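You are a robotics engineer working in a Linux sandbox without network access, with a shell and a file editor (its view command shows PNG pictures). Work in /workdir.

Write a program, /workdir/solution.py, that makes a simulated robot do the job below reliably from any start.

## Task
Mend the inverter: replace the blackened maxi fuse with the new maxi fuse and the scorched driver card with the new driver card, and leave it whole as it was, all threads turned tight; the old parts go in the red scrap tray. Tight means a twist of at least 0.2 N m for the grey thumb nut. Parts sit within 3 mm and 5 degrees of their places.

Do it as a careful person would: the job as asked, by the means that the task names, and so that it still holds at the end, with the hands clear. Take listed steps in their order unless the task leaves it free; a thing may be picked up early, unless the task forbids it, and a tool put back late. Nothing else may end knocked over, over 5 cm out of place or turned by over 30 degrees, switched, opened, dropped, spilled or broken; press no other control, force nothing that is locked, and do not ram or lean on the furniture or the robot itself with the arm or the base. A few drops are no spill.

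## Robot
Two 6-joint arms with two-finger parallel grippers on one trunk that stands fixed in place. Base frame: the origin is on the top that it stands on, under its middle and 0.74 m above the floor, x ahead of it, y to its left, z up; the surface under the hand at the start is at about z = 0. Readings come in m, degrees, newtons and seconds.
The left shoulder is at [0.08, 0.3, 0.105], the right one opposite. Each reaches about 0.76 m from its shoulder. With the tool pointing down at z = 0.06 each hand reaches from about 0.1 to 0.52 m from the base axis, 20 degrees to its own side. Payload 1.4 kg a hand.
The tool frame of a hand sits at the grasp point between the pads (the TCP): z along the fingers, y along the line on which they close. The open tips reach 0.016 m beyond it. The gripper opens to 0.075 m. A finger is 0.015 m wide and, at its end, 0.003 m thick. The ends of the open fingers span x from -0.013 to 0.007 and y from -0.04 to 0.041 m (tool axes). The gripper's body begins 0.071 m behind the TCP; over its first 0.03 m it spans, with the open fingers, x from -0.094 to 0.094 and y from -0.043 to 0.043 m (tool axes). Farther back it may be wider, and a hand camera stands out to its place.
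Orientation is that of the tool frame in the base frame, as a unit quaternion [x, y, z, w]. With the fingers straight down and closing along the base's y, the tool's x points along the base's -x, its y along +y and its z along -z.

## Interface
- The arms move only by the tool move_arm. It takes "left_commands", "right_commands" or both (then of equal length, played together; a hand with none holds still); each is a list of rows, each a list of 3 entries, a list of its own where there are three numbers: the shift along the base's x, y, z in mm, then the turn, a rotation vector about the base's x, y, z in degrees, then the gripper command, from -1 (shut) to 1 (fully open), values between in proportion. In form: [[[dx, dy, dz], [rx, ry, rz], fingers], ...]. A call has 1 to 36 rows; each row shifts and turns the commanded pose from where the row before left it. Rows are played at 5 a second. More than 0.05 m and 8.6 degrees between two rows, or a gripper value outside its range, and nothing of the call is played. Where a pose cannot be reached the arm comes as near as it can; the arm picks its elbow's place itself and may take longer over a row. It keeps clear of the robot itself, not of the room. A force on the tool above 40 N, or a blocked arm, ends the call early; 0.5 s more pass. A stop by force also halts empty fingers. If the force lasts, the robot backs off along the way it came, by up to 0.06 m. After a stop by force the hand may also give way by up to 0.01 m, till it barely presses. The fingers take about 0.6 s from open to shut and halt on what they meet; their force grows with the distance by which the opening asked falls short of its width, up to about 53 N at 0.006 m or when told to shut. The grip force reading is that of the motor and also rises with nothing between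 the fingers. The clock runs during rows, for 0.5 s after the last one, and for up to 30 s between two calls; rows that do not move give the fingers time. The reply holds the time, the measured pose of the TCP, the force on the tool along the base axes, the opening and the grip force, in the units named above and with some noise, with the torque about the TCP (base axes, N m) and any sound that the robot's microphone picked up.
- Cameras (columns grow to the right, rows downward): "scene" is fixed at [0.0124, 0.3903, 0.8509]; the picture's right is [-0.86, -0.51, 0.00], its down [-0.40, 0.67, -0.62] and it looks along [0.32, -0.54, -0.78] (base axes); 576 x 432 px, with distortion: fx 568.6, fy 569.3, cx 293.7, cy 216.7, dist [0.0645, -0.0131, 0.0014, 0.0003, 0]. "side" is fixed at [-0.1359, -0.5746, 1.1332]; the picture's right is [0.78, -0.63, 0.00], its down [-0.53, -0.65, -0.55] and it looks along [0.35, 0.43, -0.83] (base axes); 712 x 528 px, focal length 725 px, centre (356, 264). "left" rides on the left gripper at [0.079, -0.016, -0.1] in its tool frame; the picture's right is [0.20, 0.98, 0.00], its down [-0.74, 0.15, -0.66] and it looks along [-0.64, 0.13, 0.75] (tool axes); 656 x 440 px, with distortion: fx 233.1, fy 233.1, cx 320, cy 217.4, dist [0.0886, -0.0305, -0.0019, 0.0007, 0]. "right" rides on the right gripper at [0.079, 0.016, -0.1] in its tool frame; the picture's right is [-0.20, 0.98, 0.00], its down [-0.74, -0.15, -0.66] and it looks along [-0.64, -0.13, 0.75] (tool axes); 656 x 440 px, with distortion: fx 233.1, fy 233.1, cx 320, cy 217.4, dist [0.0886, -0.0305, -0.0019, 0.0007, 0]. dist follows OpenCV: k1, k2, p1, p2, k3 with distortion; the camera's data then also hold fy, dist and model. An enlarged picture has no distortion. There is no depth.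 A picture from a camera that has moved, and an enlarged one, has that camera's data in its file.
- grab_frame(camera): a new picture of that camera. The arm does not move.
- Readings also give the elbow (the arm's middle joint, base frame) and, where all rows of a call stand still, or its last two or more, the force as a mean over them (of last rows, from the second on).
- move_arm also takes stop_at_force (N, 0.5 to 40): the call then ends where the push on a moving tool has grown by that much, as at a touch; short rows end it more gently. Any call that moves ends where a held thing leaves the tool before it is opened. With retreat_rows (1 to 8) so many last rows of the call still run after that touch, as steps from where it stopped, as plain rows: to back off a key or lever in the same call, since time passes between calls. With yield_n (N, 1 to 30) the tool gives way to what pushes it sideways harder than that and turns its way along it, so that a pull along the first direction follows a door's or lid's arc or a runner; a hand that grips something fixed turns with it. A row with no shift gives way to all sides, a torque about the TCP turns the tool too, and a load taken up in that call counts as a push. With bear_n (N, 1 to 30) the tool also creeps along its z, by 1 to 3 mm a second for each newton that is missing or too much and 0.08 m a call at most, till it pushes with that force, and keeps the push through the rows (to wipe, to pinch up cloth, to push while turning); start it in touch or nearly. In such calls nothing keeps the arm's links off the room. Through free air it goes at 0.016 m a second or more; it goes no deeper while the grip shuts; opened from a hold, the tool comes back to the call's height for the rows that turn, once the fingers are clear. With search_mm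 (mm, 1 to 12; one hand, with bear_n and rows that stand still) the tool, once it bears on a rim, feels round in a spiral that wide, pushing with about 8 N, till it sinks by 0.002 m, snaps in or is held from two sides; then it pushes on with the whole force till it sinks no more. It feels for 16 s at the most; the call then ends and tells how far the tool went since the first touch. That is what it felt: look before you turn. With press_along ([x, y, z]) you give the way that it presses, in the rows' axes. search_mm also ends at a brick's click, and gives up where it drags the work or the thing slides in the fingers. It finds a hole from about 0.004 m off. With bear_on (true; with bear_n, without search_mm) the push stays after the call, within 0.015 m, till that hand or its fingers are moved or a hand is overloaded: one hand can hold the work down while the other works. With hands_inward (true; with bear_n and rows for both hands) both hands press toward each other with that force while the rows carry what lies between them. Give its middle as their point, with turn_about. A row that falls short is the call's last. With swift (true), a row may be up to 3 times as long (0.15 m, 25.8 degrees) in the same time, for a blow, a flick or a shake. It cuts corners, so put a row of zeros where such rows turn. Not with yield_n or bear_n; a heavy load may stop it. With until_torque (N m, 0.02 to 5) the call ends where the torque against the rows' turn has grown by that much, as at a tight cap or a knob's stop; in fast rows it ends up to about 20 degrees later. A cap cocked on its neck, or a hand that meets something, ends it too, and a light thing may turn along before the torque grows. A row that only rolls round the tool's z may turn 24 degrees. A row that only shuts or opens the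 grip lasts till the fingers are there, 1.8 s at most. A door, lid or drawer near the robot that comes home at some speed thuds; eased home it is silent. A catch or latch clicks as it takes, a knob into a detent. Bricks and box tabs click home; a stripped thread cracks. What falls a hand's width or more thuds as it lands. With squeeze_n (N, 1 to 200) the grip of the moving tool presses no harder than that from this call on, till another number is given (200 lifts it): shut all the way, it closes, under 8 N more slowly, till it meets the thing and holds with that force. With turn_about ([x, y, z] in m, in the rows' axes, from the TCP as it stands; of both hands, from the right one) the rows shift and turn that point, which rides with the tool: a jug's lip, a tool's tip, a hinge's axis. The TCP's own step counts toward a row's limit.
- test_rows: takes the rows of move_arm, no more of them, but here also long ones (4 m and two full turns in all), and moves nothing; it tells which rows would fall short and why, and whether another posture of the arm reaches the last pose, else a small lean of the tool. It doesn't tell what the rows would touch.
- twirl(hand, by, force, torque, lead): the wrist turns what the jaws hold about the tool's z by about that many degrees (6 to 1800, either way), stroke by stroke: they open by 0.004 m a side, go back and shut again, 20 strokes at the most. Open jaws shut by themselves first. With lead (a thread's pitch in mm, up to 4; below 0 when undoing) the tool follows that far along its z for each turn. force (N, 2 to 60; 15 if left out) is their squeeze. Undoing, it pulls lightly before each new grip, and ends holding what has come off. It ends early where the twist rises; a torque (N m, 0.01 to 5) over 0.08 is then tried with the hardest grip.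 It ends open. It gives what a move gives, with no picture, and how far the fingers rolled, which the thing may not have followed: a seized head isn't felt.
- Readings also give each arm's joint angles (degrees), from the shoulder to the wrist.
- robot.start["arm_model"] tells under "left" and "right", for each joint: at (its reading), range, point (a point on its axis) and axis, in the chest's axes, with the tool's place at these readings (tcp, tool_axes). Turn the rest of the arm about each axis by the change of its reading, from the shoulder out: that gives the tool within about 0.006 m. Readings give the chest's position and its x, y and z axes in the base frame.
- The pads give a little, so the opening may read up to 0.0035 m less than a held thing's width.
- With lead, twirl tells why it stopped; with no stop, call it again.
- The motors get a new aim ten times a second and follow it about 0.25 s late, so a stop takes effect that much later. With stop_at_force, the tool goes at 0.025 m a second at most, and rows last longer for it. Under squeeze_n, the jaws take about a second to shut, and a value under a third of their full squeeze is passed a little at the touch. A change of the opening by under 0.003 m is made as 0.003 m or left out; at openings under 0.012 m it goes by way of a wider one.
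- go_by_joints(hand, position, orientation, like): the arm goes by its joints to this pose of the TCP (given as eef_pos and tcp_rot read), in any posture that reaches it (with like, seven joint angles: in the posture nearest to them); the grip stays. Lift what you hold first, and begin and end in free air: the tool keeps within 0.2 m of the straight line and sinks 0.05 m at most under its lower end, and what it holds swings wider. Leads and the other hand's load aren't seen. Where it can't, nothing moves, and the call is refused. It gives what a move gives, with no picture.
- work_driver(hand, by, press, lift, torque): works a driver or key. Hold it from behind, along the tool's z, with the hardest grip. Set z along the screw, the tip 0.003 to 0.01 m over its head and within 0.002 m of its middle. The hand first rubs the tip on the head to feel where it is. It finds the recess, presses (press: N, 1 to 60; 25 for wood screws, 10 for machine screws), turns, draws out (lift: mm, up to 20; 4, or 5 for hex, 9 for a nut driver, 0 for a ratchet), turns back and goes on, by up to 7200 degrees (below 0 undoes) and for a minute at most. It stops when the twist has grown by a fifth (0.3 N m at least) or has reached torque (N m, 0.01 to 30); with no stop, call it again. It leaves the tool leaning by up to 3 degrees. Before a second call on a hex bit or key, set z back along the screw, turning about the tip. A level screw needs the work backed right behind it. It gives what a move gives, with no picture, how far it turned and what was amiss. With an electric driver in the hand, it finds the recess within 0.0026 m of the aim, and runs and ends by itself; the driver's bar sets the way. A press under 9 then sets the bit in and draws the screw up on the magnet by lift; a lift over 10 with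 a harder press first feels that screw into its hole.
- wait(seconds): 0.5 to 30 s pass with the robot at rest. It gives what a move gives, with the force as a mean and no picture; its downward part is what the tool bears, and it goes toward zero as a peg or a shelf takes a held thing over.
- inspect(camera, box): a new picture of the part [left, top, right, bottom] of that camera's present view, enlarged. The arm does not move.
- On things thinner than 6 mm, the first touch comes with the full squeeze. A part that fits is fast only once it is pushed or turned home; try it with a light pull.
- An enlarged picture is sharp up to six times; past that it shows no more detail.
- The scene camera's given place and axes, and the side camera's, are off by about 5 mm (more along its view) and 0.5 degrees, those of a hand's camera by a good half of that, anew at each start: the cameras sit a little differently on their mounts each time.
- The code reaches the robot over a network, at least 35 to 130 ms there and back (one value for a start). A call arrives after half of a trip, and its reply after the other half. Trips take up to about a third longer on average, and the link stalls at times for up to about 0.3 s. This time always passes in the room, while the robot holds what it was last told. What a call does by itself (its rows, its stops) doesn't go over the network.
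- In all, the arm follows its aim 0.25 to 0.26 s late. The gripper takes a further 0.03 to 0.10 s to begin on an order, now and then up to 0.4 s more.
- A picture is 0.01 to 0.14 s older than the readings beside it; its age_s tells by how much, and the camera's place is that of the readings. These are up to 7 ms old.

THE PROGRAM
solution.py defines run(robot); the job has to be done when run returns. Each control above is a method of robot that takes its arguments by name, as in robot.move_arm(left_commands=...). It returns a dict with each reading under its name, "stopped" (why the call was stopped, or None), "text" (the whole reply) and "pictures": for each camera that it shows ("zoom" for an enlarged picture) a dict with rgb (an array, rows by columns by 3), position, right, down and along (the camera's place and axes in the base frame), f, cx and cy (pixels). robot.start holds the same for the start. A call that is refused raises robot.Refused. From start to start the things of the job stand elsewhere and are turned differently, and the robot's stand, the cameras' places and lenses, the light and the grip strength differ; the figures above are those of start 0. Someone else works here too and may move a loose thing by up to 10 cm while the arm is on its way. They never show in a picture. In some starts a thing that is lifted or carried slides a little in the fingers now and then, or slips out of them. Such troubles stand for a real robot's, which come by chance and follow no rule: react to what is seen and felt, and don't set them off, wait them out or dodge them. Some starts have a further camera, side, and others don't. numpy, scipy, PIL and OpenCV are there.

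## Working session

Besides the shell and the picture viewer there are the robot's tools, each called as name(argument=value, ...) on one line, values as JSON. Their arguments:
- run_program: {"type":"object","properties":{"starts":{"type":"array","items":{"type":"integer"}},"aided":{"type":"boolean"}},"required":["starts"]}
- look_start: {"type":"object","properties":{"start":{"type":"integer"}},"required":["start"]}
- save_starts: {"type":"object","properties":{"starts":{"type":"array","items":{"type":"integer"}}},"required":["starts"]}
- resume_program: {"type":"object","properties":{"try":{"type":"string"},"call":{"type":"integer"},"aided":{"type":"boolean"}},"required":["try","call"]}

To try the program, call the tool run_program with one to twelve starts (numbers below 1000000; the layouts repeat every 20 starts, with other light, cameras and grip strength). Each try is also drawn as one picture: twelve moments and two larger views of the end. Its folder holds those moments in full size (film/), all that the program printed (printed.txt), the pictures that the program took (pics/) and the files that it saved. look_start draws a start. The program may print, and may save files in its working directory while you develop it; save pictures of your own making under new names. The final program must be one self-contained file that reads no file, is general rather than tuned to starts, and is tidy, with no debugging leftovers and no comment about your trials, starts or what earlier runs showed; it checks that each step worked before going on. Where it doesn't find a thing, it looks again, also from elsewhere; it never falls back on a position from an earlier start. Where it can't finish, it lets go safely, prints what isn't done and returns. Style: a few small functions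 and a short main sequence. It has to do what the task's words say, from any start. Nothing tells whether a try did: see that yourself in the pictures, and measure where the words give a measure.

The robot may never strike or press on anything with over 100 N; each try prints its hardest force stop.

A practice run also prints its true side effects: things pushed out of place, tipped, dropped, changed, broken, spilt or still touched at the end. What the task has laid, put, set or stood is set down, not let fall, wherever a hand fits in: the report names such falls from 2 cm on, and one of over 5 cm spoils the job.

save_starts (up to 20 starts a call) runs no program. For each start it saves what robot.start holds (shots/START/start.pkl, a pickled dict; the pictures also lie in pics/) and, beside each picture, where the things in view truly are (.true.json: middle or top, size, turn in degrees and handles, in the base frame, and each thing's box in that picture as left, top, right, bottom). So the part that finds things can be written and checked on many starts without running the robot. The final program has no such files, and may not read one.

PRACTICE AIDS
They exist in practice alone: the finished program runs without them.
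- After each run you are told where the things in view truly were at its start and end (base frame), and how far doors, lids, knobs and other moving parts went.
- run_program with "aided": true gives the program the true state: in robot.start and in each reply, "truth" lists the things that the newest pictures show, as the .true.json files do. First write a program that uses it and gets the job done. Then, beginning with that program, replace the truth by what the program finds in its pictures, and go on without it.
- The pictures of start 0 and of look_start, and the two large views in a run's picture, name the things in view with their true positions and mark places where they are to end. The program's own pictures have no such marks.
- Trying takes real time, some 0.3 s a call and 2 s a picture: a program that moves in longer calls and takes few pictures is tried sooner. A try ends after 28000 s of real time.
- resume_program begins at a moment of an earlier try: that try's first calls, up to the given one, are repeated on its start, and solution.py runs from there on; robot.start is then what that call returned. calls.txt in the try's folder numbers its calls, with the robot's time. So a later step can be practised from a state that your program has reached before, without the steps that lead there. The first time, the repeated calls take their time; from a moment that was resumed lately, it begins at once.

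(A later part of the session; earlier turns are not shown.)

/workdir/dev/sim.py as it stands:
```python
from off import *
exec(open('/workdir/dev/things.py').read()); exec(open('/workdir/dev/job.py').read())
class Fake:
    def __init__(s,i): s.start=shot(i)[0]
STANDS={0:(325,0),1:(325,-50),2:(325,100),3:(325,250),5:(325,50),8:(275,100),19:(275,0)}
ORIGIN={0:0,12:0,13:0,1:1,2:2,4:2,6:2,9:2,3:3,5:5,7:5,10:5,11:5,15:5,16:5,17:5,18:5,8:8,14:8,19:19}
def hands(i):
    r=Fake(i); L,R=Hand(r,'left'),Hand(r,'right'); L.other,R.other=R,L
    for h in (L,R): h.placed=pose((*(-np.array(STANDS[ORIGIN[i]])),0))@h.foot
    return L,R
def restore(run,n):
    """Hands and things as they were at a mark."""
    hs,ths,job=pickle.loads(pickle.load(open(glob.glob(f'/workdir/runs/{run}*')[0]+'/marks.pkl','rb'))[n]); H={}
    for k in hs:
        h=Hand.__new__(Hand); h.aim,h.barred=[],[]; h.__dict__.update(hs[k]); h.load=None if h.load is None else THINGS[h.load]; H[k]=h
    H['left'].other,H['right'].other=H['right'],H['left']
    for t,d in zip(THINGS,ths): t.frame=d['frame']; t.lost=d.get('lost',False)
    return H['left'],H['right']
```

run_program(starts=[0,1,2,3,4,5,7,8,12,14,17,19], aided=true)

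```text
start 0: the program ran to its end; ended at 1044 s after 646 calls; force stops 0; side effects: none; picture: runs/035_start0/film.png
truly, at the start (base frame, m): inverter guard middle [0.325, 0.0, 0.069], turned -90.0 degrees; inverter cover middle [0.325, 0.0, 0.067], turned -90.0 degrees; new maxi fuse middle [0.237, -0.144, 0.013], turned -103.0 degrees; new driver card middle [0.181, -0.296, 0.007], turned 58.0 degrees; grey thumb nut middle [0.274, 0.086, 0.088], turned -90.0 degrees; grey thumb nut middle [0.376, 0.086, 0.088], turned -90.0 degrees; grey thumb nut middle [0.273, -0.086, 0.088], turned -90.0 degrees; grey thumb nut middle [0.376, -0.086, 0.088], turned -90.0 degrees; inv scrap top [0.395, -0.187, 0.012], turned 138.0 degrees; red scrap tray middle [0.395, -0.187, 0.021], turned 138.0 degrees; inverter chassis middle [0.325, 0.006, 0.048], turned -90.0 degrees; repair kit board middle [0.375, 0.0, 0.011], turned -90.0 degrees; inverter leaflet middle [0.646, -0.037, 0.133], turned -91.0 degrees
truly, at the end (base frame, m): inverter guard middle [0.324, 0.0, 0.069], turned -90.0 degrees; inverter cover middle [0.325, 0.0, 0.067], turned -90.0 degrees; new maxi fuse middle [0.237, -0.144, 0.013], turned -103.0 degrees; new driver card middle [0.18, -0.297, 0.007], turned 59.0 degrees; grey thumb nut middle [0.44, 0.085, 0.017], turned -105.0 degrees; grey thumb nut middle [0.469, 0.058, 0.017], turned -175.0 degrees; grey thumb nut middle [0.445, -0.083, 0.034], turned -144.0 degrees; grey thumb nut middle [0.443, -0.084, 0.017], turned -140.0 degrees; inv scrap top [0.395, -0.187, 0.012], turned 138.0 degrees; red scrap tray middle [0.395, -0.187, 0.021], turned 138.0 degrees; repair kit board middle [0.375, 0.0, 0.011], turned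 -90.0 degrees; inverter chassis middle [0.325, 0.006, 0.048], turned -90.0 degrees; inverter leaflet middle [0.646, -0.037, 0.133], turned -91.0 degrees
DROP 2 124 nut [-52.  87. 126.]
2 127 Trouble: the nut has slipped from the fingers.
2 144 Trouble: the left arm was stopped on its way.
DROP 4 341 nut [ 53. -88. 124.]
4 344 Trouble: the nut has slipped from the fingers.
4 448 Trouble: the nut is not to be seen.
4 559 Trouble: the nut is not to be seen.
SKIP 4
done 646 1043.8 cpu 77

start 1: the program ran to its end; ended at 1313 s after 898 calls; force stops 0; side effects: none; picture: runs/035_start1/film.png
truly, at the start (base frame, m): inverter guard middle [0.325, -0.05, 0.069], turned -90.0 degrees; inverter cover middle [0.325, -0.05, 0.067], turned -90.0 degrees; new maxi fuse middle [0.29, -0.186, 0.013], turned 96.0 degrees; new driver card middle [0.261, -0.348, 0.012], turned -106.0 degrees; grey thumb nut middle [0.274, 0.036, 0.088], turned -90.0 degrees; grey thumb nut middle [0.376, 0.036, 0.088], turned -90.0 degrees; grey thumb nut middle [0.273, -0.136, 0.088], turned -90.0 degrees; grey thumb nut middle [0.376, -0.136, 0.088], turned -90.0 degrees; inv scrap top [0.409, -0.252, 0.012], turned 118.0 degrees; red scrap tray middle [0.409, -0.252, 0.021], turned 118.0 degrees; repair kit board middle [0.375, -0.05, 0.011], turned -90.0 degrees; inverter chassis middle [0.325, -0.044, 0.048], turned -90.0 degrees; inverter leaflet middle [0.643, -0.05, 0.133], turned -90.0 degrees
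truly, at the end (base frame, m): inverter guard middle [0.325, -0.05, 0.069], turned -90.0 degrees; inverter cover middle [0.325, -0.05, 0.067], turned -90.0 degrees; new maxi fuse middle [0.29, -0.186, 0.013], turned 96.0 degrees; new driver card middle [0.261, -0.348, 0.012], turned -106.0 degrees; grey thumb nut middle [0.442, 0.031, 0.017], turned -104.0 degrees; grey thumb nut middle [0.472, -0.107, 0.017], turned -52.0 degrees; grey thumb nut middle [0.441, -0.135, 0.017], turned -129.0 degrees; grey thumb nut middle [0.406, -0.125, 0.017], turned 140.0 degrees; inv scrap top [0.409, -0.252, 0.012], turned 118.0 degrees; repair kit board middle [0.375, -0.05, 0.011], turned -90.0 degrees; inverter leaflet middle [0.643, -0.05, 0.133], turned -90.0 degrees; inverter chassis middle [0.325, -0.044, 0.048], turned -90.0 degrees; red scrap tray middle [0.409, -0.252, 0.021], turned 118.0 degrees
DROP 3 239 nut [ 84.  59. 128.]
3 242 Trouble: the nut has slipped from the fingers.
3 333 Trouble: the nut is not to be seen.
3 428 Trouble: the nut is not to be seen.
SKIP 3
DROP 5 585 nut [ 57. -86. 126.]
5 588 Trouble: the nut has slipped from the fingers.
5 750 Trouble: the nut is not to be seen.
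done 898 1313.4 cpu 118

start 2: the program ran to its end; ended at 705 s after 453 calls; force stops 0; side effects: none; picture: runs/035_start2/film.png
truly, at the start (base frame, m): inverter guard middle [0.325, 0.1, 0.069], turned -90.0 degrees; inverter cover middle [0.325, 0.1, 0.067], turned -90.0 degrees; new maxi fuse middle [0.232, -0.064, 0.013], turned -56.0 degrees; new driver card middle [0.258, -0.218, 0.012], turned 12.0 degrees; grey thumb nut middle [0.274, 0.186, 0.088], turned -90.0 degrees; grey thumb nut middle [0.376, 0.186, 0.088], turned -90.0 degrees; grey thumb nut middle [0.273, 0.014, 0.088], turned -90.0 degrees; grey thumb nut middle [0.376, 0.014, 0.088], turned -90.0 degrees; inv scrap top [0.381, -0.074, 0.012], turned -88.0 degrees; inverter chassis middle [0.325, 0.106, 0.048], turned -90.0 degrees; repair kit board middle [0.375, 0.1, 0.011], turned -90.0 degrees; red scrap tray middle [0.381, -0.074, 0.021], turned -88.0 degrees; inverter leaflet middle [0.643, 0.1, 0.133], turned -90.0 degrees
truly, at the end (base frame, m): inverter guard middle [0.325, 0.1, 0.069], turned -90.0 degrees; inverter cover middle [0.325, 0.1, 0.067], turned -90.0 degrees; new maxi fuse middle [0.232, -0.064, 0.013], turned -56.0 degrees; new driver card middle [0.258, -0.218, 0.012], turned 12.0 degrees; grey thumb nut middle [0.438, 0.184, 0.017], turned -50.0 degrees; grey thumb nut middle [0.473, 0.156, 0.017], turned -122.0 degrees; grey thumb nut middle [0.478, 0.071, 0.017], turned -151.0 degrees; grey thumb nut middle [0.474, 0.017, 0.017], turned -176.0 degrees; inv scrap top [0.381, -0.074, 0.012], turned -88.0 degrees; repair kit board middle [0.375, 0.1, 0.011], turned -90.0 degrees; red scrap tray middle [0.381, -0.074, 0.021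], turned -88.0 degrees; inverter chassis middle [0.325, 0.106, 0.048], turned -90.0 degrees; inverter leaflet middle [0.643, 0.1, 0.133], turned -90.0 degrees
DROP 2 123 nut [ -2.  83. 123.]
2 126 Trouble: the nut has slipped from the fingers.
DROP 4 317 nut [113. -84. 127.]
4 320 Trouble: the nut has slipped from the fingers.
done 453 704.5 cpu 31

start 3: the program ran to its end; ended at 730 s after 453 calls; force stops 0; side effects: none; picture: runs/035_start3/film.png
truly, at the start (base frame, m): inverter guard middle [0.325, 0.25, 0.069], turned -90.0 degrees; inverter cover middle [0.325, 0.25, 0.067], turned -90.0 degrees; new maxi fuse middle [0.14, 0.119, 0.005], turned -22.0 degrees; new driver card middle [0.116, -0.05, 0.004], turned 82.0 degrees; grey thumb nut middle [0.273, 0.336, 0.088], turned -90.0 degrees; grey thumb nut middle [0.376, 0.337, 0.088], turned -90.0 degrees; grey thumb nut middle [0.273, 0.164, 0.088], turned -90.0 degrees; grey thumb nut middle [0.376, 0.164, 0.088], turned -90.0 degrees; inv scrap top [0.367, 0.074, 0.012], turned -5.0 degrees; inverter chassis middle [0.325, 0.257, 0.048], turned -90.0 degrees; repair kit board middle [0.375, 0.25, 0.011], turned -90.0 degrees; red scrap tray middle [0.367, 0.074, 0.021], turned -5.0 degrees; inverter leaflet middle [0.643, 0.25, 0.133], turned -90.0 degrees
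truly, at the end (base frame, m): inverter guard middle [0.325, 0.25, 0.069], turned -90.0 degrees; inverter cover middle [0.325, 0.25, 0.067], turned -90.0 degrees; new maxi fuse middle [0.14, 0.119, 0.005], turned -22.0 degrees; new driver card middle [0.116, -0.05, 0.004], turned 82.0 degrees; grey thumb nut middle [0.441, 0.362, 0.017], turned -138.0 degrees; grey thumb nut middle [0.476, 0.334, 0.017], turned -61.0 degrees; grey thumb nut middle [0.474, 0.194, 0.017], turned -96.0 degrees; grey thumb nut middle [0.474, 0.139, 0.017], turned -139.0 degrees; inv scrap top [0.367, 0.074, 0.012], turned -5.0 degrees; red scrap tray middle [0.367, 0.074, 0.021], turned -5.0 degrees; repair kit board middle [0.375, 0.25, 0.011], turned -90.0 degrees; inverter leaflet middle [0.643, 0.25, 0.133], turned -90.0 degrees; inverter chassis middle [0.325, 0.256, 0.048], turned -90.0 degrees
DROP 3 216 nut [118.  69. 124.]
3 219 Trouble: the nut has slipped from the fingers.
DROP 5 419 nut [ 50. -86. 127.]
5 422 Trouble: the nut has slipped from the fingers.
done 453 729.8 cpu 27

start 4: the program ran to its end; ended at 775 s after 507 calls; force stops 0; side effects: none; picture: runs/035_start4/film.png
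truly, at the start (base frame, m): inverter guard middle [0.325, 0.1, 0.069], turned -90.0 degrees; inverter cover middle [0.325, 0.1, 0.067], turned -90.0 degrees; new maxi fuse middle [0.151, -0.108, 0.005], turned -124.0 degrees; new driver card middle [0.128, -0.208, 0.004], turned 93.0 degrees; grey thumb nut middle [0.274, 0.186, 0.088], turned -90.0 degrees; grey thumb nut middle [0.376, 0.186, 0.088], turned -90.0 degrees; grey thumb nut middle [0.273, 0.014, 0.088], turned -90.0 degrees; grey thumb nut middle [0.376, 0.014, 0.088], turned -90.0 degrees; inv scrap top [0.349, -0.088, 0.012], turned -126.0 degrees; inverter chassis middle [0.325, 0.106, 0.048], turned -90.0 degrees; repair kit board middle [0.375, 0.1, 0.011], turned -90.0 degrees; red scrap tray middle [0.349, -0.088, 0.021], turned -126.0 degrees; inverter leaflet middle [0.643, 0.1, 0.133], turned -90.0 degrees
truly, at the end (base frame, m): inverter guard middle [0.325, 0.099, 0.069], turned -90.0 degrees; inverter cover middle [0.325, 0.099, 0.067], turned -90.0 degrees; new maxi fuse middle [0.151, -0.108, 0.005], turned -124.0 degrees; new driver card middle [0.128, -0.208, 0.004], turned 93.0 degrees; grey thumb nut middle [0.439, 0.18, 0.017], turned -98.0 degrees; grey thumb nut middle [0.418, 0.239, 0.017], turned 101.0 degrees; grey thumb nut middle [0.474, 0.018, 0.017], turned -117.0 degrees; grey thumb nut middle [0.476, 0.071, 0.017], turned -31.0 degrees; inv scrap top [0.349, -0.088, 0.012], turned -126.0 degrees; repair kit board middle [0.375, 0.1, 0.011], turned -90.0 degrees; inverter leaflet middle [0.643, 0.1, 0.133], turned -90.0 degrees; inverter chassis middle [0.325, 0.106, 0.048], turned -90.0 degrees; red scrap tray middle [0.349, -0.088, 0.021], turned -126.0 degrees
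DROP 3 201 nut [ 70.  81. 132.]
3 204 Trouble: the nut has slipped from the fingers.
3 231 Trouble: the fingers have missed the nut.
3 270 Trouble: the nut does not stay in its place.
SKIP 3
DROP 5 476 nut [110. -49. 127.]
5 479 Trouble: the nut has slipped from the fingers.
done 507 774.8 cpu 45

start 5: the program ran to its end; ended at 760 s after 450 calls; force stops 0; side effects: none; picture: runs/035_start5/film.png
truly, at the start (base frame, m): inverter guard middle [0.325, 0.05, 0.069], turned -90.0 degrees; inverter cover middle [0.325, 0.05, 0.067], turned -90.0 degrees; new maxi fuse middle [0.123, -0.098, 0.005], turned 88.0 degrees; new driver card middle [0.234, -0.247, 0.012], turned 167.0 degrees; grey thumb nut middle [0.274, 0.136, 0.088], turned -90.0 degrees; grey thumb nut middle [0.376, 0.136, 0.088], turned -90.0 degrees; grey thumb nut middle [0.273, -0.036, 0.088], turned -90.0 degrees; grey thumb nut middle [0.376, -0.036, 0.088], turned -90.0 degrees; inv scrap top [0.357, -0.165, 0.012], turned -90.0 degrees; red scrap tray middle [0.357, -0.165, 0.021], turned -90.0 degrees; inverter chassis middle [0.325, 0.056, 0.048], turned -90.0 degrees; repair kit board middle [0.375, 0.05, 0.011], turned -90.0 degrees; inverter leaflet middle [0.643, 0.05, 0.133], turned -90.0 degrees
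truly, at the end (base frame, m): inverter guard middle [0.324, 0.05, 0.069], turned -90.0 degrees; inverter cover middle [0.325, 0.049, 0.067], turned -90.0 degrees; new maxi fuse middle [0.123, -0.098, 0.005], turned 88.0 degrees; new driver card middle [0.234, -0.247, 0.012], turned 167.0 degrees; grey thumb nut middle [0.442, 0.136, 0.017], turned -106.0 degrees; grey thumb nut middle [0.476, 0.106, 0.017], turned -137.0 degrees; grey thumb nut middle [0.443, -0.033, 0.017], turned -137.0 degrees; grey thumb nut middle [0.441, -0.09, 0.017], turned -139.0 degrees; inv scrap top [0.357, -0.165, 0.012], turned -90.0 degrees; red scrap tray middle [0.357, -0.165, 0.021], turned -90.0 degrees; repair kit board middle [0.375, 0.05, 0.011], turned -90.0 degrees; inverter chassis middle [0.325, 0.056, 0.048], turned -90.0 degrees; inverter leaflet middle [0.643, 0.05, 0.133], turned -90.0 degrees
DROP 2 117 nut [ 81.  85. 128.]
2 120 Trouble: the nut has slipped from the fingers.
DROP 4 337 nut [-45. -88. 126.]
4 340 Trouble: the nut has slipped from the fingers.
done 450 759.6 cpu 38

start 7: the program ran to its end; ended at 708 s after 454 calls; force stops 0; side effects: none; picture: runs/035_start7/film.png
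truly, at the start (base frame, m): inverter guard middle [0.325, 0.05, 0.069], turned -90.0 degrees; inverter cover middle [0.325, 0.05, 0.067], turned -90.0 degrees; new maxi fuse middle [0.118, -0.082, 0.005], turned 138.0 degrees; new driver card middle [0.315, -0.181, 0.012], turned -63.0 degrees; grey thumb nut middle [0.274, 0.136, 0.088], turned -90.0 degrees; grey thumb nut middle [0.376, 0.136, 0.088], turned -90.0 degrees; grey thumb nut middle [0.273, -0.036, 0.088], turned -90.0 degrees; grey thumb nut middle [0.376, -0.036, 0.088], turned -90.0 degrees; inv scrap top [0.402, -0.156, 0.012], turned 82.0 degrees; red scrap tray middle [0.402, -0.156, 0.021], turned 82.0 degrees; inverter chassis middle [0.325, 0.056, 0.048], turned -90.0 degrees; repair kit board middle [0.375, 0.05, 0.011], turned -90.0 degrees; inverter leaflet middle [0.644, 0.067, 0.133], turned -90.0 degrees
truly, at the end (base frame, m): inverter guard middle [0.324, 0.05, 0.069], turned -90.0 degrees; inverter cover middle [0.324, 0.05, 0.067], turned -90.0 degrees; new maxi fuse middle [0.118, -0.082, 0.005], turned 138.0 degrees; new driver card middle [0.315, -0.181, 0.012], turned -63.0 degrees; grey thumb nut middle [0.442, 0.132, 0.017], turned -40.0 degrees; grey thumb nut middle [0.44, 0.079, 0.017], turned -4.0 degrees; grey thumb nut middle [0.443, -0.034, 0.017], turned -59.0 degrees; grey thumb nut middle [0.468, 0.017, 0.017], turned 11.0 degrees; inv scrap top [0.402, -0.156, 0.012], turned 82.0 degrees; repair kit board middle [0.375, 0.05, 0.011], turned -90.0 degrees; inverter chassis middle [0.325, 0.057, 0.048], turned -90.0 degrees; inverter leaflet middle [0.644, 0.067, 0.133], turned -90.0 degrees; red scrap tray middle [0.402, -0.156, 0.021], turned 82.0 degrees
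DROP 2 107 nut [ 16.  83. 124.]
2 110 Trouble: the nut has slipped from the fingers.
DROP 4 315 nut [ -3. -87. 124.]
4 318 Trouble: the nut has slipped from the fingers.
done 454 708.0 cpu 36

start 8: the program ran to its end; ended at 800 s after 497 calls; force stops 0; side effects: none; picture: runs/035_start8/film.png
truly, at the start (base frame, m): inverter guard middle [0.275, 0.1, 0.069], turned -90.0 degrees; inverter cover middle [0.275, 0.1, 0.067], turned -90.0 degrees; new maxi fuse middle [0.153, -0.056, 0.01], turned 14.0 degrees; new driver card middle [0.018, -0.137, 0.004], turned -44.0 degrees; grey thumb nut middle [0.224, 0.186, 0.088], turned -90.0 degrees; grey thumb nut middle [0.326, 0.186, 0.088], turned -90.0 degrees; grey thumb nut middle [0.223, 0.014, 0.088], turned -90.0 degrees; grey thumb nut middle [0.326, 0.014, 0.088], turned -90.0 degrees; inv scrap top [0.295, -0.104, 0.012], turned 142.0 degrees; repair kit board middle [0.325, 0.1, 0.011], turned -90.0 degrees; inverter chassis middle [0.275, 0.106, 0.048], turned -90.0 degrees; red scrap tray middle [0.295, -0.104, 0.021], turned 142.0 degrees; inverter leaflet middle [0.593, 0.1, 0.133], turned -90.0 degrees
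truly, at the end (base frame, m): inverter guard middle [0.275, 0.1, 0.069], turned -90.0 degrees; inverter cover middle [0.275, 0.1, 0.067], turned -90.0 degrees; new maxi fuse middle [0.121, 0.023, 0.005], turned -13.0 degrees; new driver card middle [0.018, -0.137, 0.004], turned -44.0 degrees; grey thumb nut middle [0.401, 0.182, 0.017], turned -100.0 degrees; grey thumb nut middle [0.423, 0.02, 0.017], turned -119.0 degrees; grey thumb nut middle [0.393, -0.039, 0.017], turned -118.0 degrees; inv scrap top [0.295, -0.104, 0.012], turned 142.0 degrees; red scrap tray middle [0.295, -0.104, 0.021], turned 142.0 degrees; repair kit board middle [0.325, 0.1, 0.011], turned -90.0 degrees; inverter chassis middle [0.275, 0.106, 0.048], turned -90.0 degrees; inverter leaflet middle [0.593, 0.1, 0.133], turned -90.0 degrees
DROP 3 211 nut [ 55.  86. 128.]
3 214 Trouble: the nut has slipped from the fingers.
3 249 Trouble: the nut does not stay in its place.
3 282 Trouble: the nut does not stay in its place.
SKIP 3
DROP 5 464 nut [ 103. -129.  127.]
5 467 Trouble: the nut has slipped from the fingers.
done 497 799.6 cpu 43

start 12: the program ran to its end; ended at 785 s after 481 calls; force stops 0; side effects: none; picture: runs/035_start12/film.png
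truly, at the start (base frame, m): inverter guard middle [0.325, 0.0, 0.069], turned -90.0 degrees; inverter cover middle [0.325, 0.0, 0.067], turned -90.0 degrees; new maxi fuse middle [0.219, -0.121, 0.013], turned -131.0 degrees; new driver card middle [0.282, -0.303, 0.012], turned 90.0 degrees; grey thumb nut middle [0.274, 0.086, 0.088], turned -90.0 degrees; grey thumb nut middle [0.376, 0.086, 0.088], turned -90.0 degrees; grey thumb nut middle [0.273, -0.086, 0.088], turned -90.0 degrees; grey thumb nut middle [0.376, -0.086, 0.088], turned -90.0 degrees; inv scrap top [0.357, -0.215, 0.012], turned -90.0 degrees; red scrap tray middle [0.357, -0.215, 0.021], turned -90.0 degrees; inverter chassis middle [0.325, 0.006, 0.048], turned -90.0 degrees; repair kit board middle [0.375, 0.0, 0.011], turned -90.0 degrees; inverter leaflet middle [0.643, 0.0, 0.133], turned -90.0 degrees
truly, at the end (base frame, m): inverter guard middle [0.325, 0.0, 0.069], turned -90.0 degrees; inverter cover middle [0.325, 0.0, 0.067], turned -90.0 degrees; new maxi fuse middle [0.219, -0.121, 0.013], turned -131.0 degrees; new driver card middle [0.282, -0.303, 0.012], turned 90.0 degrees; grey thumb nut middle [0.44, 0.086, 0.017], turned -107.0 degrees; grey thumb nut middle [0.472, 0.058, 0.017], turned -101.0 degrees; grey thumb nut middle [0.442, -0.084, 0.017], turned -158.0 degrees; grey thumb nut middle [0.439, -0.143, 0.017], turned -16.0 degrees; inv scrap top [0.357, -0.215, 0.012], turned -90.0 degrees; red scrap tray middle [0.357, -0.215, 0.021], turned -90.0 degrees; repair kit board middle [0.375, 0.0, 0.011], turned -90.0 degrees; inverter chassis middle [0.325, 0.006, 0.048], turned -90.0 degrees; inverter leaflet middle [0.643, 0.0, 0.133], turned -90.0 degrees
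DROP 3 222 nut [141.  60. 129.]
3 225 Trouble: the nut has slipped from the fingers.
DROP 5 441 nut [  71. -102.  124.]
5 444 Trouble: the nut has slipped from the fingers.
done 481 784.6 cpu 36

start 14: the program ran to its end; ended at 945 s after 609 calls; force stops 0; side effects: none; picture: runs/035_start14/film.png
truly, at the start (base frame, m): inverter guard middle [0.275, 0.1, 0.069], turned -90.0 degrees; inverter cover middle [0.275, 0.1, 0.067], turned -90.0 degrees; new maxi fuse middle [0.168, -0.057, 0.013], turned -101.0 degrees; new driver card middle [0.263, -0.146, 0.012], turned -111.0 degrees; grey thumb nut middle [0.224, 0.186, 0.088], turned -90.0 degrees; grey thumb nut middle [0.326, 0.186, 0.088], turned -90.0 degrees; grey thumb nut middle [0.223, 0.014, 0.088], turned -90.0 degrees; grey thumb nut middle [0.326, 0.014, 0.088], turned -90.0 degrees; inv scrap top [0.355, -0.102, 0.012], turned -177.0 degrees; red scrap tray middle [0.355, -0.102, 0.021], turned -177.0 degrees; repair kit board middle [0.325, 0.1, 0.011], turned -90.0 degrees; inverter chassis middle [0.275, 0.106, 0.048], turned -90.0 degrees; inverter leaflet middle [0.593, 0.1, 0.133], turned -90.0 degrees
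truly, at the end (base frame, m): inverter guard middle [0.275, 0.1, 0.069], turned -90.0 degrees; inverter cover middle [0.275, 0.1, 0.067], turned -90.0 degrees; new maxi fuse middle [0.168, -0.057, 0.013], turned -101.0 degrees; new driver card middle [0.263, -0.146, 0.012], turned -111.0 degrees; grey thumb nut middle [0.391, 0.184, 0.017], turned -114.0 degrees; grey thumb nut middle [0.39, 0.13, 0.017], turned -149.0 degrees; grey thumb nut middle [0.422, 0.017, 0.034], turned -100.0 degrees; grey thumb nut middle [0.422, 0.017, 0.017], turned -118.0 degrees; inv scrap top [0.355, -0.102, 0.012], turned -177.0 degrees; red scrap tray middle [0.355, -0.102, 0.021], turned -177.0 degrees; repair kit board middle [0.325, 0.1, 0.011], turned -90.0 degrees; inverter leaflet middle [0.593, 0.1, 0.133], turned -90.0 degrees; inverter chassis middle [0.275, 0.107, 0.048], turned -90.0 degrees
DROP 2 131 nut [ 99.  87. 123.]
2 134 Trouble: the nut has slipped from the fingers.
DROP 4 323 nut [ 46. -83. 127.]
4 326 Trouble: the nut has slipped from the fingers.
4 422 Trouble: the nut is not to be seen.
4 528 Trouble: the nut is not to be seen.
SKIP 4
done 609 945.1 cpu 69

start 17: the program ran to its end; ended at 994 s after 620 calls; force stops 0; side effects: none; picture: runs/035_start17/film.png
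truly, at the start (base frame, m): inverter guard middle [0.325, 0.05, 0.069], turned -90.0 degrees; inverter cover middle [0.325, 0.05, 0.067], turned -90.0 degrees; new maxi fuse middle [0.162, -0.167, 0.005], turned 125.0 degrees; new driver card middle [0.235, -0.26, 0.012], turned -115.0 degrees; grey thumb nut middle [0.274, 0.136, 0.088], turned -90.0 degrees; grey thumb nut middle [0.376, 0.136, 0.088], turned -90.0 degrees; grey thumb nut middle [0.273, -0.036, 0.088], turned -90.0 degrees; grey thumb nut middle [0.376, -0.036, 0.088], turned -90.0 degrees; inv scrap top [0.372, -0.139, 0.012], turned 143.0 degrees; red scrap tray middle [0.372, -0.139, 0.021], turned 143.0 degrees; inverter chassis middle [0.325, 0.056, 0.048], turned -90.0 degrees; repair kit board middle [0.375, 0.05, 0.011], turned -90.0 degrees; inverter leaflet middle [0.647, 0.057, 0.133], turned -90.0 degrees
truly, at the end (base frame, m): inverter guard middle [0.325, 0.05, 0.069], turned -90.0 degrees; inverter cover middle [0.325, 0.05, 0.067], turned -90.0 degrees; new maxi fuse middle [0.162, -0.167, 0.005], turned 125.0 degrees; new driver card middle [0.235, -0.26, 0.012], turned -115.0 degrees; grey thumb nut middle [0.443, 0.135, 0.017], turned -104.0 degrees; grey thumb nut middle [0.297, 0.343, 0.021], turned -57.0 degrees; grey thumb nut middle [0.443, -0.033, 0.017], turned -136.0 degrees; grey thumb nut middle [0.499, 0.012, 0.017], turned 40.0 degrees; inv scrap top [0.372, -0.139, 0.012], turned 143.0 degrees; inverter leaflet middle [0.647, 0.057, 0.133], turned -90.0 degrees; repair kit board middle [0.375, 0.05, 0.011], turned -90.0 degrees; inverter chassis middle [0.325, 0.056, 0.048], turned -90.0 degrees; red scrap tray middle [0.372, -0.139, 0.021], turned 143.0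 degrees
DROP 3 198 nut [ 54.  89. 126.]
3 201 Trouble: the nut has slipped from the fingers.
3 287 Trouble: the nut is not to be seen.
3 378 Trouble: the nut is not to be seen.
SKIP 3
DROP 5 533 nut [139. -60. 130.]
5 536 Trouble: the nut has slipped from the fingers.
5 578 Trouble: the nut does not stay in its place.
5 617 Trouble: the nut does not stay in its place.
SKIP 5
done 620 993.7 cpu 77

start 19: the program ran to its end; ended at 941 s after 581 calls; force stops 0; side effects: none; picture: runs/035_start19/film.png
truly, at the start (base frame, m): inverter guard middle [0.275, 0.0, 0.069], turned -90.0 degrees; inverter cover middle [0.275, 0.0, 0.067], turned -90.0 degrees; new maxi fuse middle [0.064, -0.123, 0.005], turned 30.0 degrees; new driver card middle [0.16, -0.229, 0.012], turned -122.0 degrees; grey thumb nut middle [0.224, 0.086, 0.088], turned -90.0 degrees; grey thumb nut middle [0.326, 0.086, 0.088], turned -90.0 degrees; grey thumb nut middle [0.223, -0.086, 0.088], turned -90.0 degrees; grey thumb nut middle [0.326, -0.086, 0.088], turned -90.0 degrees; inv scrap top [0.338, -0.172, 0.012], turned -178.0 degrees; red scrap tray middle [0.338, -0.172, 0.021], turned -178.0 degrees; repair kit board middle [0.325, 0.0, 0.011], turned -90.0 degrees; inverter chassis middle [0.275, 0.006, 0.048], turned -90.0 degrees; inverter leaflet middle [0.593, 0.0, 0.133], turned -90.0 degrees
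truly, at the end (base frame, m): inverter guard middle [0.274, 0.0, 0.069], turned -90.0 degrees; inverter cover middle [0.275, 0.0, 0.067], turned -90.0 degrees; new maxi fuse middle [0.064, -0.123, 0.005], turned 30.0 degrees; new driver card middle [0.158, -0.228, 0.011], turned -120.0 degrees; grey thumb nut middle [0.386, 0.087, 0.034], turned -90.0 degrees; grey thumb nut middle [0.386, 0.087, 0.017], turned -114.0 degrees; grey thumb nut middle [0.391, -0.085, 0.017], turned -41.0 degrees; grey thumb nut middle [0.427, -0.055, 0.017], turned -116.0 degrees; inv scrap top [0.338, -0.172, 0.012], turned -178.0 degrees; inverter leaflet middle [0.593, 0.0, 0.133], turned -90.0 degrees; repair kit board middle [0.325, 0.0, 0.011], turned -90.0 degrees; red scrap tray middle [0.338, -0.172, 0.021], turned -178.0 degrees; inverter chassis middle [0.275, 0.006, 0.048], turned -90.0 degrees
DROP 2 115 nut [ 49.  83. 126.]
2 118 Trouble: the nut has slipped from the fingers.
2 220 Trouble: the nut is not to be seen.
2 324 Trouble: the nut is not to be seen.
SKIP 2
DROP 4 472 nut [-41. -79. 127.]
4 475 Trouble: the nut has slipped from the fingers.
done 581 940.8 cpu 57
```

```bash
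cd /workdir && export PYTHONPATH=$PYTHONPATH:/workdir/dev && cat /tmp/drops.py | head -30; python3 /tmp/drops.py 035 nut 2>&1 | cut -c1-220
```

```text
from sim import *
import re
np.set_printoptions(precision=0,suppress=True,linewidth=200)
for d in sorted(glob.glob(f'/workdir/runs/{sys.argv[1]}_*')):
    run=d.split('/')[-1]; L=pickle.load(open(d+'/log.pkl','rb')); M=pickle.load(open(d+'/marks.pkl','rb')); o=pickle.loads(M[max(M)])[2]['origin']
    for l in open(d+'/printed.txt'):
        m=re.match(r'DROP (\d+) (\d+) (.*) \[(.*)\]',l)
        if not m or sys.argv[2] not in m[3]: continue
        n=int(m[2]); key={'nut':'thumb nut','old fuse':'blackened','old card':'scorched','new fuse':'new maxi','new card':'new driver'}.get(m[3],m[3]); p=np.array(m[4].split(),float)
        seen=[]
        for e in L:
            if n+2<e['n']<n+60:
                for t in e.get('truth') or []:
                    if key in t['name']:
                        c=1000*np.array(t.get('centre',t.get('top')))-o
                        if key=='thumb nut' and norm(abs(c[:2])-(51,86))<3 and c[2]<97: continue
                        s=(tuple(c.round().astype(int).tolist()),t.get('tilt'))
                        if all(norm(np.array(s[0])-x[0])>2 for x in seen): seen.append(s)
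        print(run[4:],m[1],n,m[3],p,'->',sorted(seen,key=lambda s:norm(s[0][:2]-p[:2]))[:4])
start0 2 124 nut [-52.  87. 126.] -> [((-53, 87, 98), 1), ((-53, 86, 107), 2), ((-52, 85, 125), 2), ((114, 84, 30), 0)]
start0 4 341 nut [ 53. -88. 124.] -> [((51, -90, 105), 0), ((58, -89, 105), 0), ((144, 58, 17), 0), ((115, 85, 17), 0)]
start1 3 239 nut [ 84.  59. 128.] -> [((83, 59, 17), 0), ((117, 81, 17), 0)]
start1 5 585 nut [ 57. -86. 126.] -> [((81, -75, 17), 180), ((116, -85, 17), 0), ((83, 59, 17), 0), ((117, 81, 17), 0)]
start12 3 222 nut [141.  60. 129.] -> [((140, 60, 17), 0), ((139, 61, 43), 0), ((143, 58, 132), 2), ((146, 58, 34), 3)]
start12 5 441 nut [  71. -102.  124.] -> [((73, -102, 17), 2), ((70, -104, 36), 4), ((74, -102, 118), 3), ((117, -84, 17), 0)]
start14 2 131 nut [ 99.  87. 123.] -> [((101, 88, 42), 1), ((102, 88, 17), 0), ((104, 87, 122), 0), ((116, 84, 17), 0)]
start14 4 323 nut [ 46. -83. 127.] -> [((49, -83, 105), 0), ((115, 30, 17), 0), ((116, 84, 17), 0)]
start17 3 198 nut [ 54.  89. 126.] -> [((118, 85, 17), 0), ((-28, 293, 21), 90)]
start17 5 533 nut [139. -60. 130.] -> [((118, -83, 17), 0), ((174, -38, 17), 180), ((118, 85, 17), 0), ((-28, 293, 21), 90)]
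start19 2 115 nut [ 49.  83. 126.] -> [((53, 84, 105), 0), ((54, 88, 105), 0)]
start19 4 472 nut [-41. -79. 127.] -> [((-45, -80, 117), 7), ((-45, -80, 124), 7), ((-45, -77, 89), 6), ((117, -85, 17), 6)]
start2 2 123 nut [ -2.  83. 123.] -> [((2, 84, 88), 0), ((0, 87, 114), 3), ((2, 86, 127), 2), ((113, 83, 17), 5)]
start2 4 317 nut [113. -84. 127.] -> [((115, -83, 17), 0), ((114, -82, 44), 1), ((111, -80, 120), 2), ((150, -27, 124), 1)]
start3 3 216 nut [118.  69. 124.] -> [((118, 69, 41), 0), ((118, 68, 17), 0), ((124, 70, 119), 1), ((149, 84, 125), 0)]
start3 5 419 nut [ 50. -86. 127.] -> [((52, -87, 99), 0), ((54, -87, 109), 2), ((54, -87, 125), 2), ((145, -112, 127), 1)]
start4 3 201 nut [ 70.  81. 132.] -> [((75, 80, 20), 157), ((114, 81, 17), 0), ((93, 139, 17), 180)]
start4 5 476 nut [110. -49. 127.] -> [((111, -48, 41), 1), ((113, -49, 17), 0), ((115, -50, 124), 0), ((149, -30, 26), 1)]
start5 2 117 nut [ 81.  85. 128.] -> [((82, 85, 17), 0), ((81, 86, 41), 1), ((85, 83, 124), 5), ((113, 87, 38), 1)]
start5 4 337 nut [-45. -88. 126.] -> [((-50, -87, 126), 2), ((-50, -86, 107), 2), ((-51, -86, 98), 0), ((115, -88, 128), 2)]
start7 2 107 nut [ 16.  83. 124.] -> [((18, 84, 88), 0), ((18, 85, 126), 0), ((17, 86, 114), 1), ((117, 82, 17), 0)]
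start7 4 315 nut [ -3. -87. 124.] -> [((-3, -87, 88), 0), ((-4, -87, 119), 0), ((-3, -86, 124), 0), ((118, -85, 33), 1)]
start8 3 211 nut [ 55.  86. 128.] -> [((97, 62, 17), 180), ((126, 82, 17), 0)]
start8 5 464 nut [ 103. -129.  127.] -> [((105, -129, 17), 0), ((104, -127, 43), 1), ((106, -129, 126), 1), ((117, -138, 32), 1)]
```

```bash
cd /workdir && cat dev/tr.sh; dev/tr.sh 035_start8 214 252 170 | head -50; echo; dev/tr.sh 035_start17 536 580 170 | head -40
```

```text
#!/bin/bash
# usage: tr.sh RUN from to [width] : trace lines between two call numbers
awk -v a=$2 -v b=$3 '{n=$1+0; if($1=="====")n=$3+0; if(n>0)c=n; if(c>=a&&c<=b)print}' /workdir/runs/$1/trace.txt | sed 's/ lag \[[^]]*\]//; s/  */ /g; s/\[ /[/g; s/np.float64//g; s/move_arm //; s/hand out of reach, approached as far as the arm can/OOR/' | cut -c1-${4:-170}
217 travel l p[51.8 88.4 161.3] e[-1.7 1. -0.7][0.3 0.2 0.5] F [-7. 0.6 -3.7] w 74.6 0.0
218 fix l 283 [-1.2 0. 1.9 0.1 -0.4 0.1]
219 seen nut 0.51 [59.4 65.7 97. 0.6 0.1 -83.7] change [5.9 -21.7 5. ] [0.6 0.1 -83.7]
219 seen nut 0.51 [98.2 63.1 9. 0. 179.8 -0.8] change [-0.6 -0. 1. ] [-0.5 -0.2 -0. ]
219 seen nut 0.03 [66.8 66.5 102.1 0.2 -0.1 -0.1] change [15.8 -19.5 5.1] [0.2 -0.1 -0.1]
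chose gap 20.0 cost 3.4 75 yaw -3 pitch 0 [98.6 63.1 83. ] 
221 travel l p[99.2 62.9 81.7] e[0.5 -0.2 -1.3][0.1 0.6 0.1] F [3. -2.2 2.6] w 74.6 0.0
222 fix l 239 [-0.6 0.2 0.4 -0. -0. -0.1]
223 seen nut 0.55 [98.2 63.1 25. -0.8 0.2 -90.8] change [-0.5 -0. 12. ] [-0.8 0.2 -90.8]
223 seen nut 0.53 [99.9 63.5 10.1 0. 180. 0.4] change [-1.5 -0.2 2.1] [0.2 -0. -0. ]
225 travel l p[-34.1 284.7 150.7] e[-0.8 -0.3 0.7][0.2 -0. -0. ] F [3.2 -0.5 3. ] w 74.6 0.0
chose gap 1.2 cost 12.5 44 yaw -97 pitch 40 [101.5 68.7 24.6] (25.8,)
227 travel l p[103. 70.2 55. ] e[1.5 1.4 0.4][0.3 0.1 0. ] F [0.8 -0.1 2.3] w 43.7 0.0
228 fix l 89 [1.6 0. -0.5 -0.2 0.4 0.1]
229 seen nut -0.16 [85.8 93.9 3.1 0.3 178.8 -2.7] change [-15.2 30.4 -4.9] [-2. -1.1 -0.1]
229 seen nut -0.10 [56. 91.1 6.5 -0.6 176.8 -3. ] change [-45.1 27.7 -1.5] [-2.2 -3.2 0.4]
chose gap 20.0 cost 3.7 75 yaw -2 pitch 0 [100.8 63.6 90. ] 
232 travel l p[100.2 63.7 89. ] e[-0.6 0. -1. ][0.1 0.2 0.2] F [-1.1 0.3 0.9] w 74.6 0.0
233 fix l 243 [-1. 0.5 0.9 -0. -0.3 -0. ]
234 seen nut 0.56 [98. 63. 25. -0.4 0.2 -91. ] change [-2.9 -0.6 5. ] [-0.4 0.2 -91. ]
234 seen nut 0.55 [99.8 63.5 9.7 0. 179.9 0.4] change [-1.2 -0.2 1.7] [0.2 -0.1 -0. ]
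chose gap 1.2 cost 12.5 44 yaw -97 pitch 40 [101.2 68.7 24.6] (25.8,)
237 travel l p[101.6 69.9 55.6] e[0.3 1.2 1. ][0.5 0.1 -0. ] F [0.8 1.4 1.7] w 43.7 0.0
238 fix l 89 [0.5 0.1 -0.2 -0.1 0.3 -0. ]
239 seen nut 0.06 [97.3 62.2 8.7 -0.3 178.7 0.2] change [-3.4 -1.4 0.7] [-0.1 -1.1 0.2]
239 seen nut 0.06 [97.3 62.5 8.9 -1.8 178.3 0.9] change [-3.4 -1.2 0.9] [0.4 -1.5 1.2]
chose gap 20.0 cost 3.7 75 yaw -2 pitch 0 [100.6 63.6 90. ] 
242 travel l p[99.9 63.6 87.3] e[-0.6 0. -2.7][0.2 0.3 0. ] F [0.8 0.2 1. ] w 74.6 0.0
243 fix l 241 [-0.5 0.4 1.1 0. -0.2 -0.1]
244 seen nut 0.60 [95.4 62.6 25. 2.3 2. -84.4] change [-5.2 -0.7 5. ] [2.3 2. -84.4]
244 seen nut 0.56 [97.3 63. 9.9 -0.1 179.8 0.9] change [-1.1 -0.5 1.9] [0.6 -0.2 0. ]
chose gap 0.4 cost 12.5 44 yaw -98 pitch 40 [98.8 68.2 24.5] (25.8,)
247 travel l p[98.2 68. 54.5] e[-0.6 -0.3 -0. ][0.3 -0.2 -0.2] F [0.4 0.2 3.1] w 43.7 0.1
248 fix l 87 [0.1 0.1 -0.3 -0. 0.3 -0.1]
249 seen nut 0.06 [97.4 64.5 9.9 -0.6 179.6 -0.1] change [-0.7 1.4 1.9] [-0.7 -0.2 0.3]
249 seen nut 0.07 [97.4 65.9 10.5 -1.3 179.8 -1.5] change [-0.7 2.8 2.5] [-1.5 -0. 0.8]
Trouble: the nut does not stay in its place.
252 glide l p[99.6 67.8 134.3] e[1.5 -0.5 -3.7][-0. -0. -0.1] F [-0.2 -1.3 -2.5] w 43.7 0.1
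chose gap 20.0 cost 3.7 75 yaw -3 pitch 0 [98.1 63.2 90. ] 

540 travel r p[141.1 -58.7 91.8] e[-0.8 -0.1 1.8][-0.2 0. 0.2] F [0.1 -0.2 1.2] w 74.9 0.1
541 fix r 187 [-1.2 -0.9 -1.4 0.4 0.5 -0.3]
542 seen nut 0.60 [175.2 -40.8 25. -2. 2.9 -80.4] change [33. 17.8 5. ] [-2. 2.9 -80.4]
542 seen nut 0.52 [174.5 -37.1 8.3 -0.1 -178.7 -0.2] change [-0.3 0. 0.3] [0.2 1.3 -0. ]
544 travel r p[-76.9 -443.2 149.7] e[-1.6 -3.2 -0.3][-0.9 0.3 -0.2] F [3. -0.5 2.6] w 74.9 0.0
chose gap 20.0 cost 4.9 75 yaw -133 pitch -1 [174.6 -37. 83. ] 
546 travel l p[173.9 -38.5 86.5] e[-0.7 -1.6 3.5][-0.5 -0.3 -0.4] F [-10.5 7.7 -3.5] w 74.9 0.1
547 fix l 102 [0.6 0.1 -0.5 0.1 0.2 0.1]
548 seen nut 0.66 [176.8 -36.5 25. -1.1 0.9 -85.4] change [2.1 0.4 12. ] [-1.1 0.9 -85.4]
548 seen nut 0.63 [175.4 -39.2 9.8 0.1 -178.7 -0.4] change [-0.1 0.5 1.8] [0.3 1.3 0.1]
550 travel l p[-57.9 285.1 150.2] e[0.4 0.1 0.2][0.2 -0.2 -0.1] F [3.2 -1.1 3.2] w 74.9 0.0
chose gap 5.6 cost 10.5 44 yaw 51 pitch 40 [172. -44. 24.3] (25.8,)
552 travel r p[171. -44.3 56.3] e[-1. -0.2 2. ][-0.1 0.1 0.1] F [0.6 1.6 2.5] w 44.1 0.1
553 fix r 192 [-0.4 -0.4 1.2 0.1 0.2 0.2]
554 seen nut 0.07 [175.2 -38.3 9.3 0.4 -178.5 1.6] change [0.1 1.8 1.3] [-1.3 0.2 0.2]
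554 seen nut 0.06 [175.2 -38.4 9.4 -0.6 -176.8 4.2] change [0.2 1.9 1.4] [-3. 1.8 -0.4]
556 travel r p[-75.4 -438.4 150.8] e[-0.1 1.6 0.8][-0.1 -0.3 0.2] F [3.9 -0.2 3.6] w 44.1 0.1
chose gap 20.0 cost 5.2 75 yaw -133 pitch -2 [175.3 -40.1 90. ] 
558 travel l p[173.9 -41.2 92.5] e[-1.4 -1.2 2.5][-0.4 -0.2 -0.3] F [-10.4 7.6 -4.3] w 74.9 0.0
559 fix l 109 [0.3 0.3 -0.9 0.1 0.1 0.1]
560 seen nut 0.68 [176.5 -36.3 25. -1.1 1.6 -85.5] change [1.1 3.7 5. ] [-1.1 1.6 -85.5]
560 seen nut 0.63 [175.2 -39.2 9.2 0. -178.8 -0.3] change [-0.2 0.2 1.2] [0.2 1.2 0. ]
562 travel l p[-59.2 285.5 150.8] e[-0.9 0.5 0.8][0.3 -0.2 0. ] F [4.1 -1.9 2.8] w 74.9 0.1
chose gap 5.6 cost 10.5 44 yaw 51 pitch 40 [171.9 -43.8 24.4] (25.8,)
564 travel r p[171. -43.6 57. ] e[-0.9 0.2 2.7][-0.2 0.2 0. ] F [0.7 1. 3. ] w 44.1 0.0
565 fix r 200 [0. -0. 0.6 0. 0.2 0. ]
566 seen nut 0.05 [174.9 -38.3 9.3 0.5 -178.2 2.6] change [-0.1 1.6 1.3] [-1.8 0.5 0.3]
566 seen nut 0.07 [174.2 -38.9 10. 1.1 -174.6 7. ] change [-0.4 1.3 1.9] [-4.8 4. 0.8]
568 travel r p[-75. -439.9 151.3] e[0.4 0.1 1.3][-0.1 -0.4 -0. ] F [3.4 -1.3 3.5] w 44.1 0.0
chose gap 20.0 cost 5.2 75 yaw -133 pitch -2 [175.1 -39.8 90. ] 
570 travel l p[173.9 -40.8 92.8] e[-1.2 -1. 2.8][-0.2 -0.1 -0.3] F [-9.9 6.7 -3.6] w 74.9 0.1
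571 fix l 106 [0.1 -0.4 -0.7 0.1 0.1 0.1]
572 seen nut 0.69 [176.1 -36.5 25. 0.7 0.8 -81.5] change [1. 3.4 5. ] [0.7 0.8 -81.5]
572 seen nut 0.61 [175. -39.3 9.2 0. -178.8 -0.3] change [-0. 0.2 1.2] [0.2 1.2 0. ]
574 travel l p[-58.7 285.6 150.9] e[-0.3 0.6 0.9][0.3 -0.2 0. ] F [2.9 -0.3 3.3] w 74.9 0.1
chose gap 5.6 cost 10.5 44 yaw 51 pitch 40 [171.7 -43.8 24.4] (25.8,)
576 travel r p[170.6 -44.5 56.8] e[-1.1 -0.7 2.4][-0.1 0.2 0.1] F [1. 0.7 3.4] w 44.1 0.0
577 fix r 191 [-0. 0. 0.4 0.1 0.1 0.3]
578 seen nut 0.06 [175.1 -38.2 9.3 0.6 -178.5 3.2] change [0.2 1.8 1.3] [-2.3 0.2 0.4]
578 seen nut 0.07 [174.2 -38.9 9.9 1.6 -177. 5.8] change [-0.5 1.2 1.8] [-3.9 1.7 1. ]
```

```bash
cd /workdir && dev/tr.sh 035_start1 242 300 170 | head -50
```

```text
246 travel l p[86. 57.8 119.9] e[-1.5 0.3 -0.1][-0.3 0. 0. ] F [-8.1 6.4 -4.8] w 75.0 0.0
247 fix l 158 [0.7 0.1 0.6 -0.2 0. 0.1]
248 seen nut 0.06 [55.4 81. 97. 1.6 -0.2 -77.8] change [-32. 23.6 77. ] [1.6 -0.2 -77.8]
chose gap 20.0 cost 6.5 75 yaw 2 pitch 6 [60.6 85.6 162. ] 
251 travel l p[61.4 85.3 157.9] e[0.8 -0.3 -4.1][0.5 0.6 -0.2] F [3.1 -2.8 0.6] w 75.0 0.1
252 fix l 273 [-0.1 0.4 0.5 -0.1 0. -0.3]
253 seen nut -0.05 [138.9 200.1 25. 0.1 0.4 -83.2] change [78.3 114.5 -67. ] [0.1 0.4 -83.2]
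253 seen nut 0.00 [51. 86. 97. 0. 0. 0.] change [0. 0. 0.] [0. 0. 0.]
255 travel l p[-62.9 343.1 152.4] e[0.2 -0.8 2.4][-0.1 -0.1 0.1] F [2.6 -1.4 3.3] w 75.0 0.0
chose gap 20.0 cost 14.3 75 yaw 1 pitch 4 [30. 0. 158.] 
258 travel r p[24. 4.6 159.1] e[-6. 4.6 1.1][0.7 0.7 0.6] F [-7. -6.2 -4.7] w 74.7 0.0
259 fix r 342 [3.5 0.5 -0.3 0. -0.2 -0.2]
261 travel r p[-177.9 -442.7 150.2] e[0.5 -2.7 0.2][0. 0.3 -0.2] F [2.5 -3.2 2.9] w 74.7 0.1
chose gap 20.0 cost 5.6 75 yaw -120 pitch 0 [130.7 195.6 90. ] 
263 travel l p[130.5 196.8 83.3] e[-0.2 1.2 -6.7][0.4 0.7 -0.1] F [2.4 -2.7 1.8] w 75.0 0.1
264 fix l 225 [-1.8 -0.6 0.7 0. -0.2 -0. ]
265 seen nut -0.04 [160.1 204.8 25. -0.5 0.2 -89.1] change [29.3 9.2 5. ] [-0.5 0.2 -89.1]
chose gap 20.0 cost 5.6 75 yaw 3 pitch 0 [30. 120. 138.] 
267 travel l p[30.8 120.6 134.5] e[0.8 0.6 -3.5][0.5 0.8 -0.2] F [7.4 -4.8 2.5] w 75.0 0.0
268 fix l 284 [0.5 0.8 0.9 -0. 0.2 -0.3]
270 travel l p[-63.9 343.1 152.6] e[-0.7 -0.8 2.6][0.2 -0.1 0. ] F [2.7 -2.1 4.5] w 75.0 0.0
chose gap 20.0 cost 7.1 75 yaw -228 pitch -1 [150. 0. 138.] 
271 travel r p[142.2 6.5 141. ] e[-7.8 6.5 3. ][0.3 0.3 0.5] F [-7.9 -6. -4.5] w 74.7 0.0
272 fix r 269 [-7.2 1.9 -0.9 -0.3 0.6 -0.6]
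chose gap 20.0 cost 5.2 75 yaw -229 pitch -1 [184.6 13.9 90. ] 
275 travel r p[184.4 13.5 92. ] e[-0.2 -0.4 2. ][0.2 -0.1 -0.2] F [-9.1 -6.5 -4.2] w 74.7 0.3
276 fix r 199 [2.6 -0.7 -0.7 -0.2 0.4 0.1]
277 seen nut 0.18 [228. 42.8 19.8 0.1 -1.6 -83.8] change [43.5 28.9 -0.2] [0.1 -1.6 -83.8]
chose gap 20.0 cost 14.6 75 yaw -7 pitch 4 [60.4 -46.5 158. ] 
279 travel r p[61.6 -45.9 155.2] e[1.2 0.6 -2.8][-0.2 0.7 0.1] F [7.4 4.6 4.2] w 74.7 0.1
280 fix r 270 [-0.7 -0.5 0.8 0.1 -0.1 0.2]
281 seen nut 0.00 [24.4 -0.9 97. 0. 0. -90. ] change [-36. 45.5 77. ] [0. 0. -90.]
282 travel r p[-178.4 -439.2 152. ] e[0. 0.8 2. ][-0.1 0.2 -0.2] F [2.5 -1.8 3.4] w 74.7 0.1
chose gap 20.0 cost 7.2 75 yaw -128 pitch -1 [150. 120. 138.] 
283 travel l p[149.1 115.6 139.3] e[-0.9 -4.4 1.3][-0.3 0.1 -0.2] F [-8.1 5.3 -4.8] w 75.0 0.0
284 fix l 227 [-2.4 0.1 -0.8 0.1 -0.1 0.3]
286 travel l p[-63.9 344.3 150.2] e[-0.8 0.4 0.2][0.2 0.2 -0.2] F [2.9 -1.4 3.6] w 75.0 0.0
chose gap 20.0 cost 12.9 75 yaw -3 pitch 1 [61.2 -4.2 120. ] 
288 travel r p[62. -5.3 119.7] e[0.8 -1.1 -0.3][-0.3 0. -0.1] F [-1.8 -0.3 0.2] w 74.7 0.0
289 fix r 243 [0.1 -0.1 -0.2 0.1 -0.1 0.1]
290 seen nut 0.37 [-2.7 -0.7 97. -0.1 0.1 -84.8] change [-63.9 3.5 77. ] [-0.1 0.1 -84.8]
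290 seen nut 0.00 [-2.7 -0.7 97. 0. 0. 0. ] change [0. 0. 0.] [0. 0. 0.]
290 seen nut 0.00 [0.6 -0.5 97. 0. 46. 0. ] change [0. 0. 0.] [0. 0. 0.]
290 seen nut 0.00 [0.5 0.5 97. -6. 45.7 14.2] change [0. 0. 0.] [0. 0. 0.]
290 seen nut 0.00 [0.1 1.3 97. -12. 44.9 28.4] change [0. 0. 0.] [0. 0. 0.]
290 seen nut 0.00 [-0.4 2.1 97. -18. 43.6 42.5] change [0. 0. 0.] [0. 0. 0.]
290 seen nut 0.00 [-1.2 2.7 97. -24. 41.6 56.6] change [0. 0. 0.] [0. 0. 0.]
290 seen nut 0.15 [-2.5 3. 96.9 -30. 39.1 70.7] change [-0.5 -0. -0.1] [-0. 0. -0.]
290 seen nut 0.00 [-3. 3.1 97. -36. 36. 84.7] change [0. 0. 0.] [0. 0. 0.]
290 seen nut 0.00 [-3.9 3. 97. -41.9 32.1 98.6] change [0. 0. 0.] [0. 0. 0.]
```

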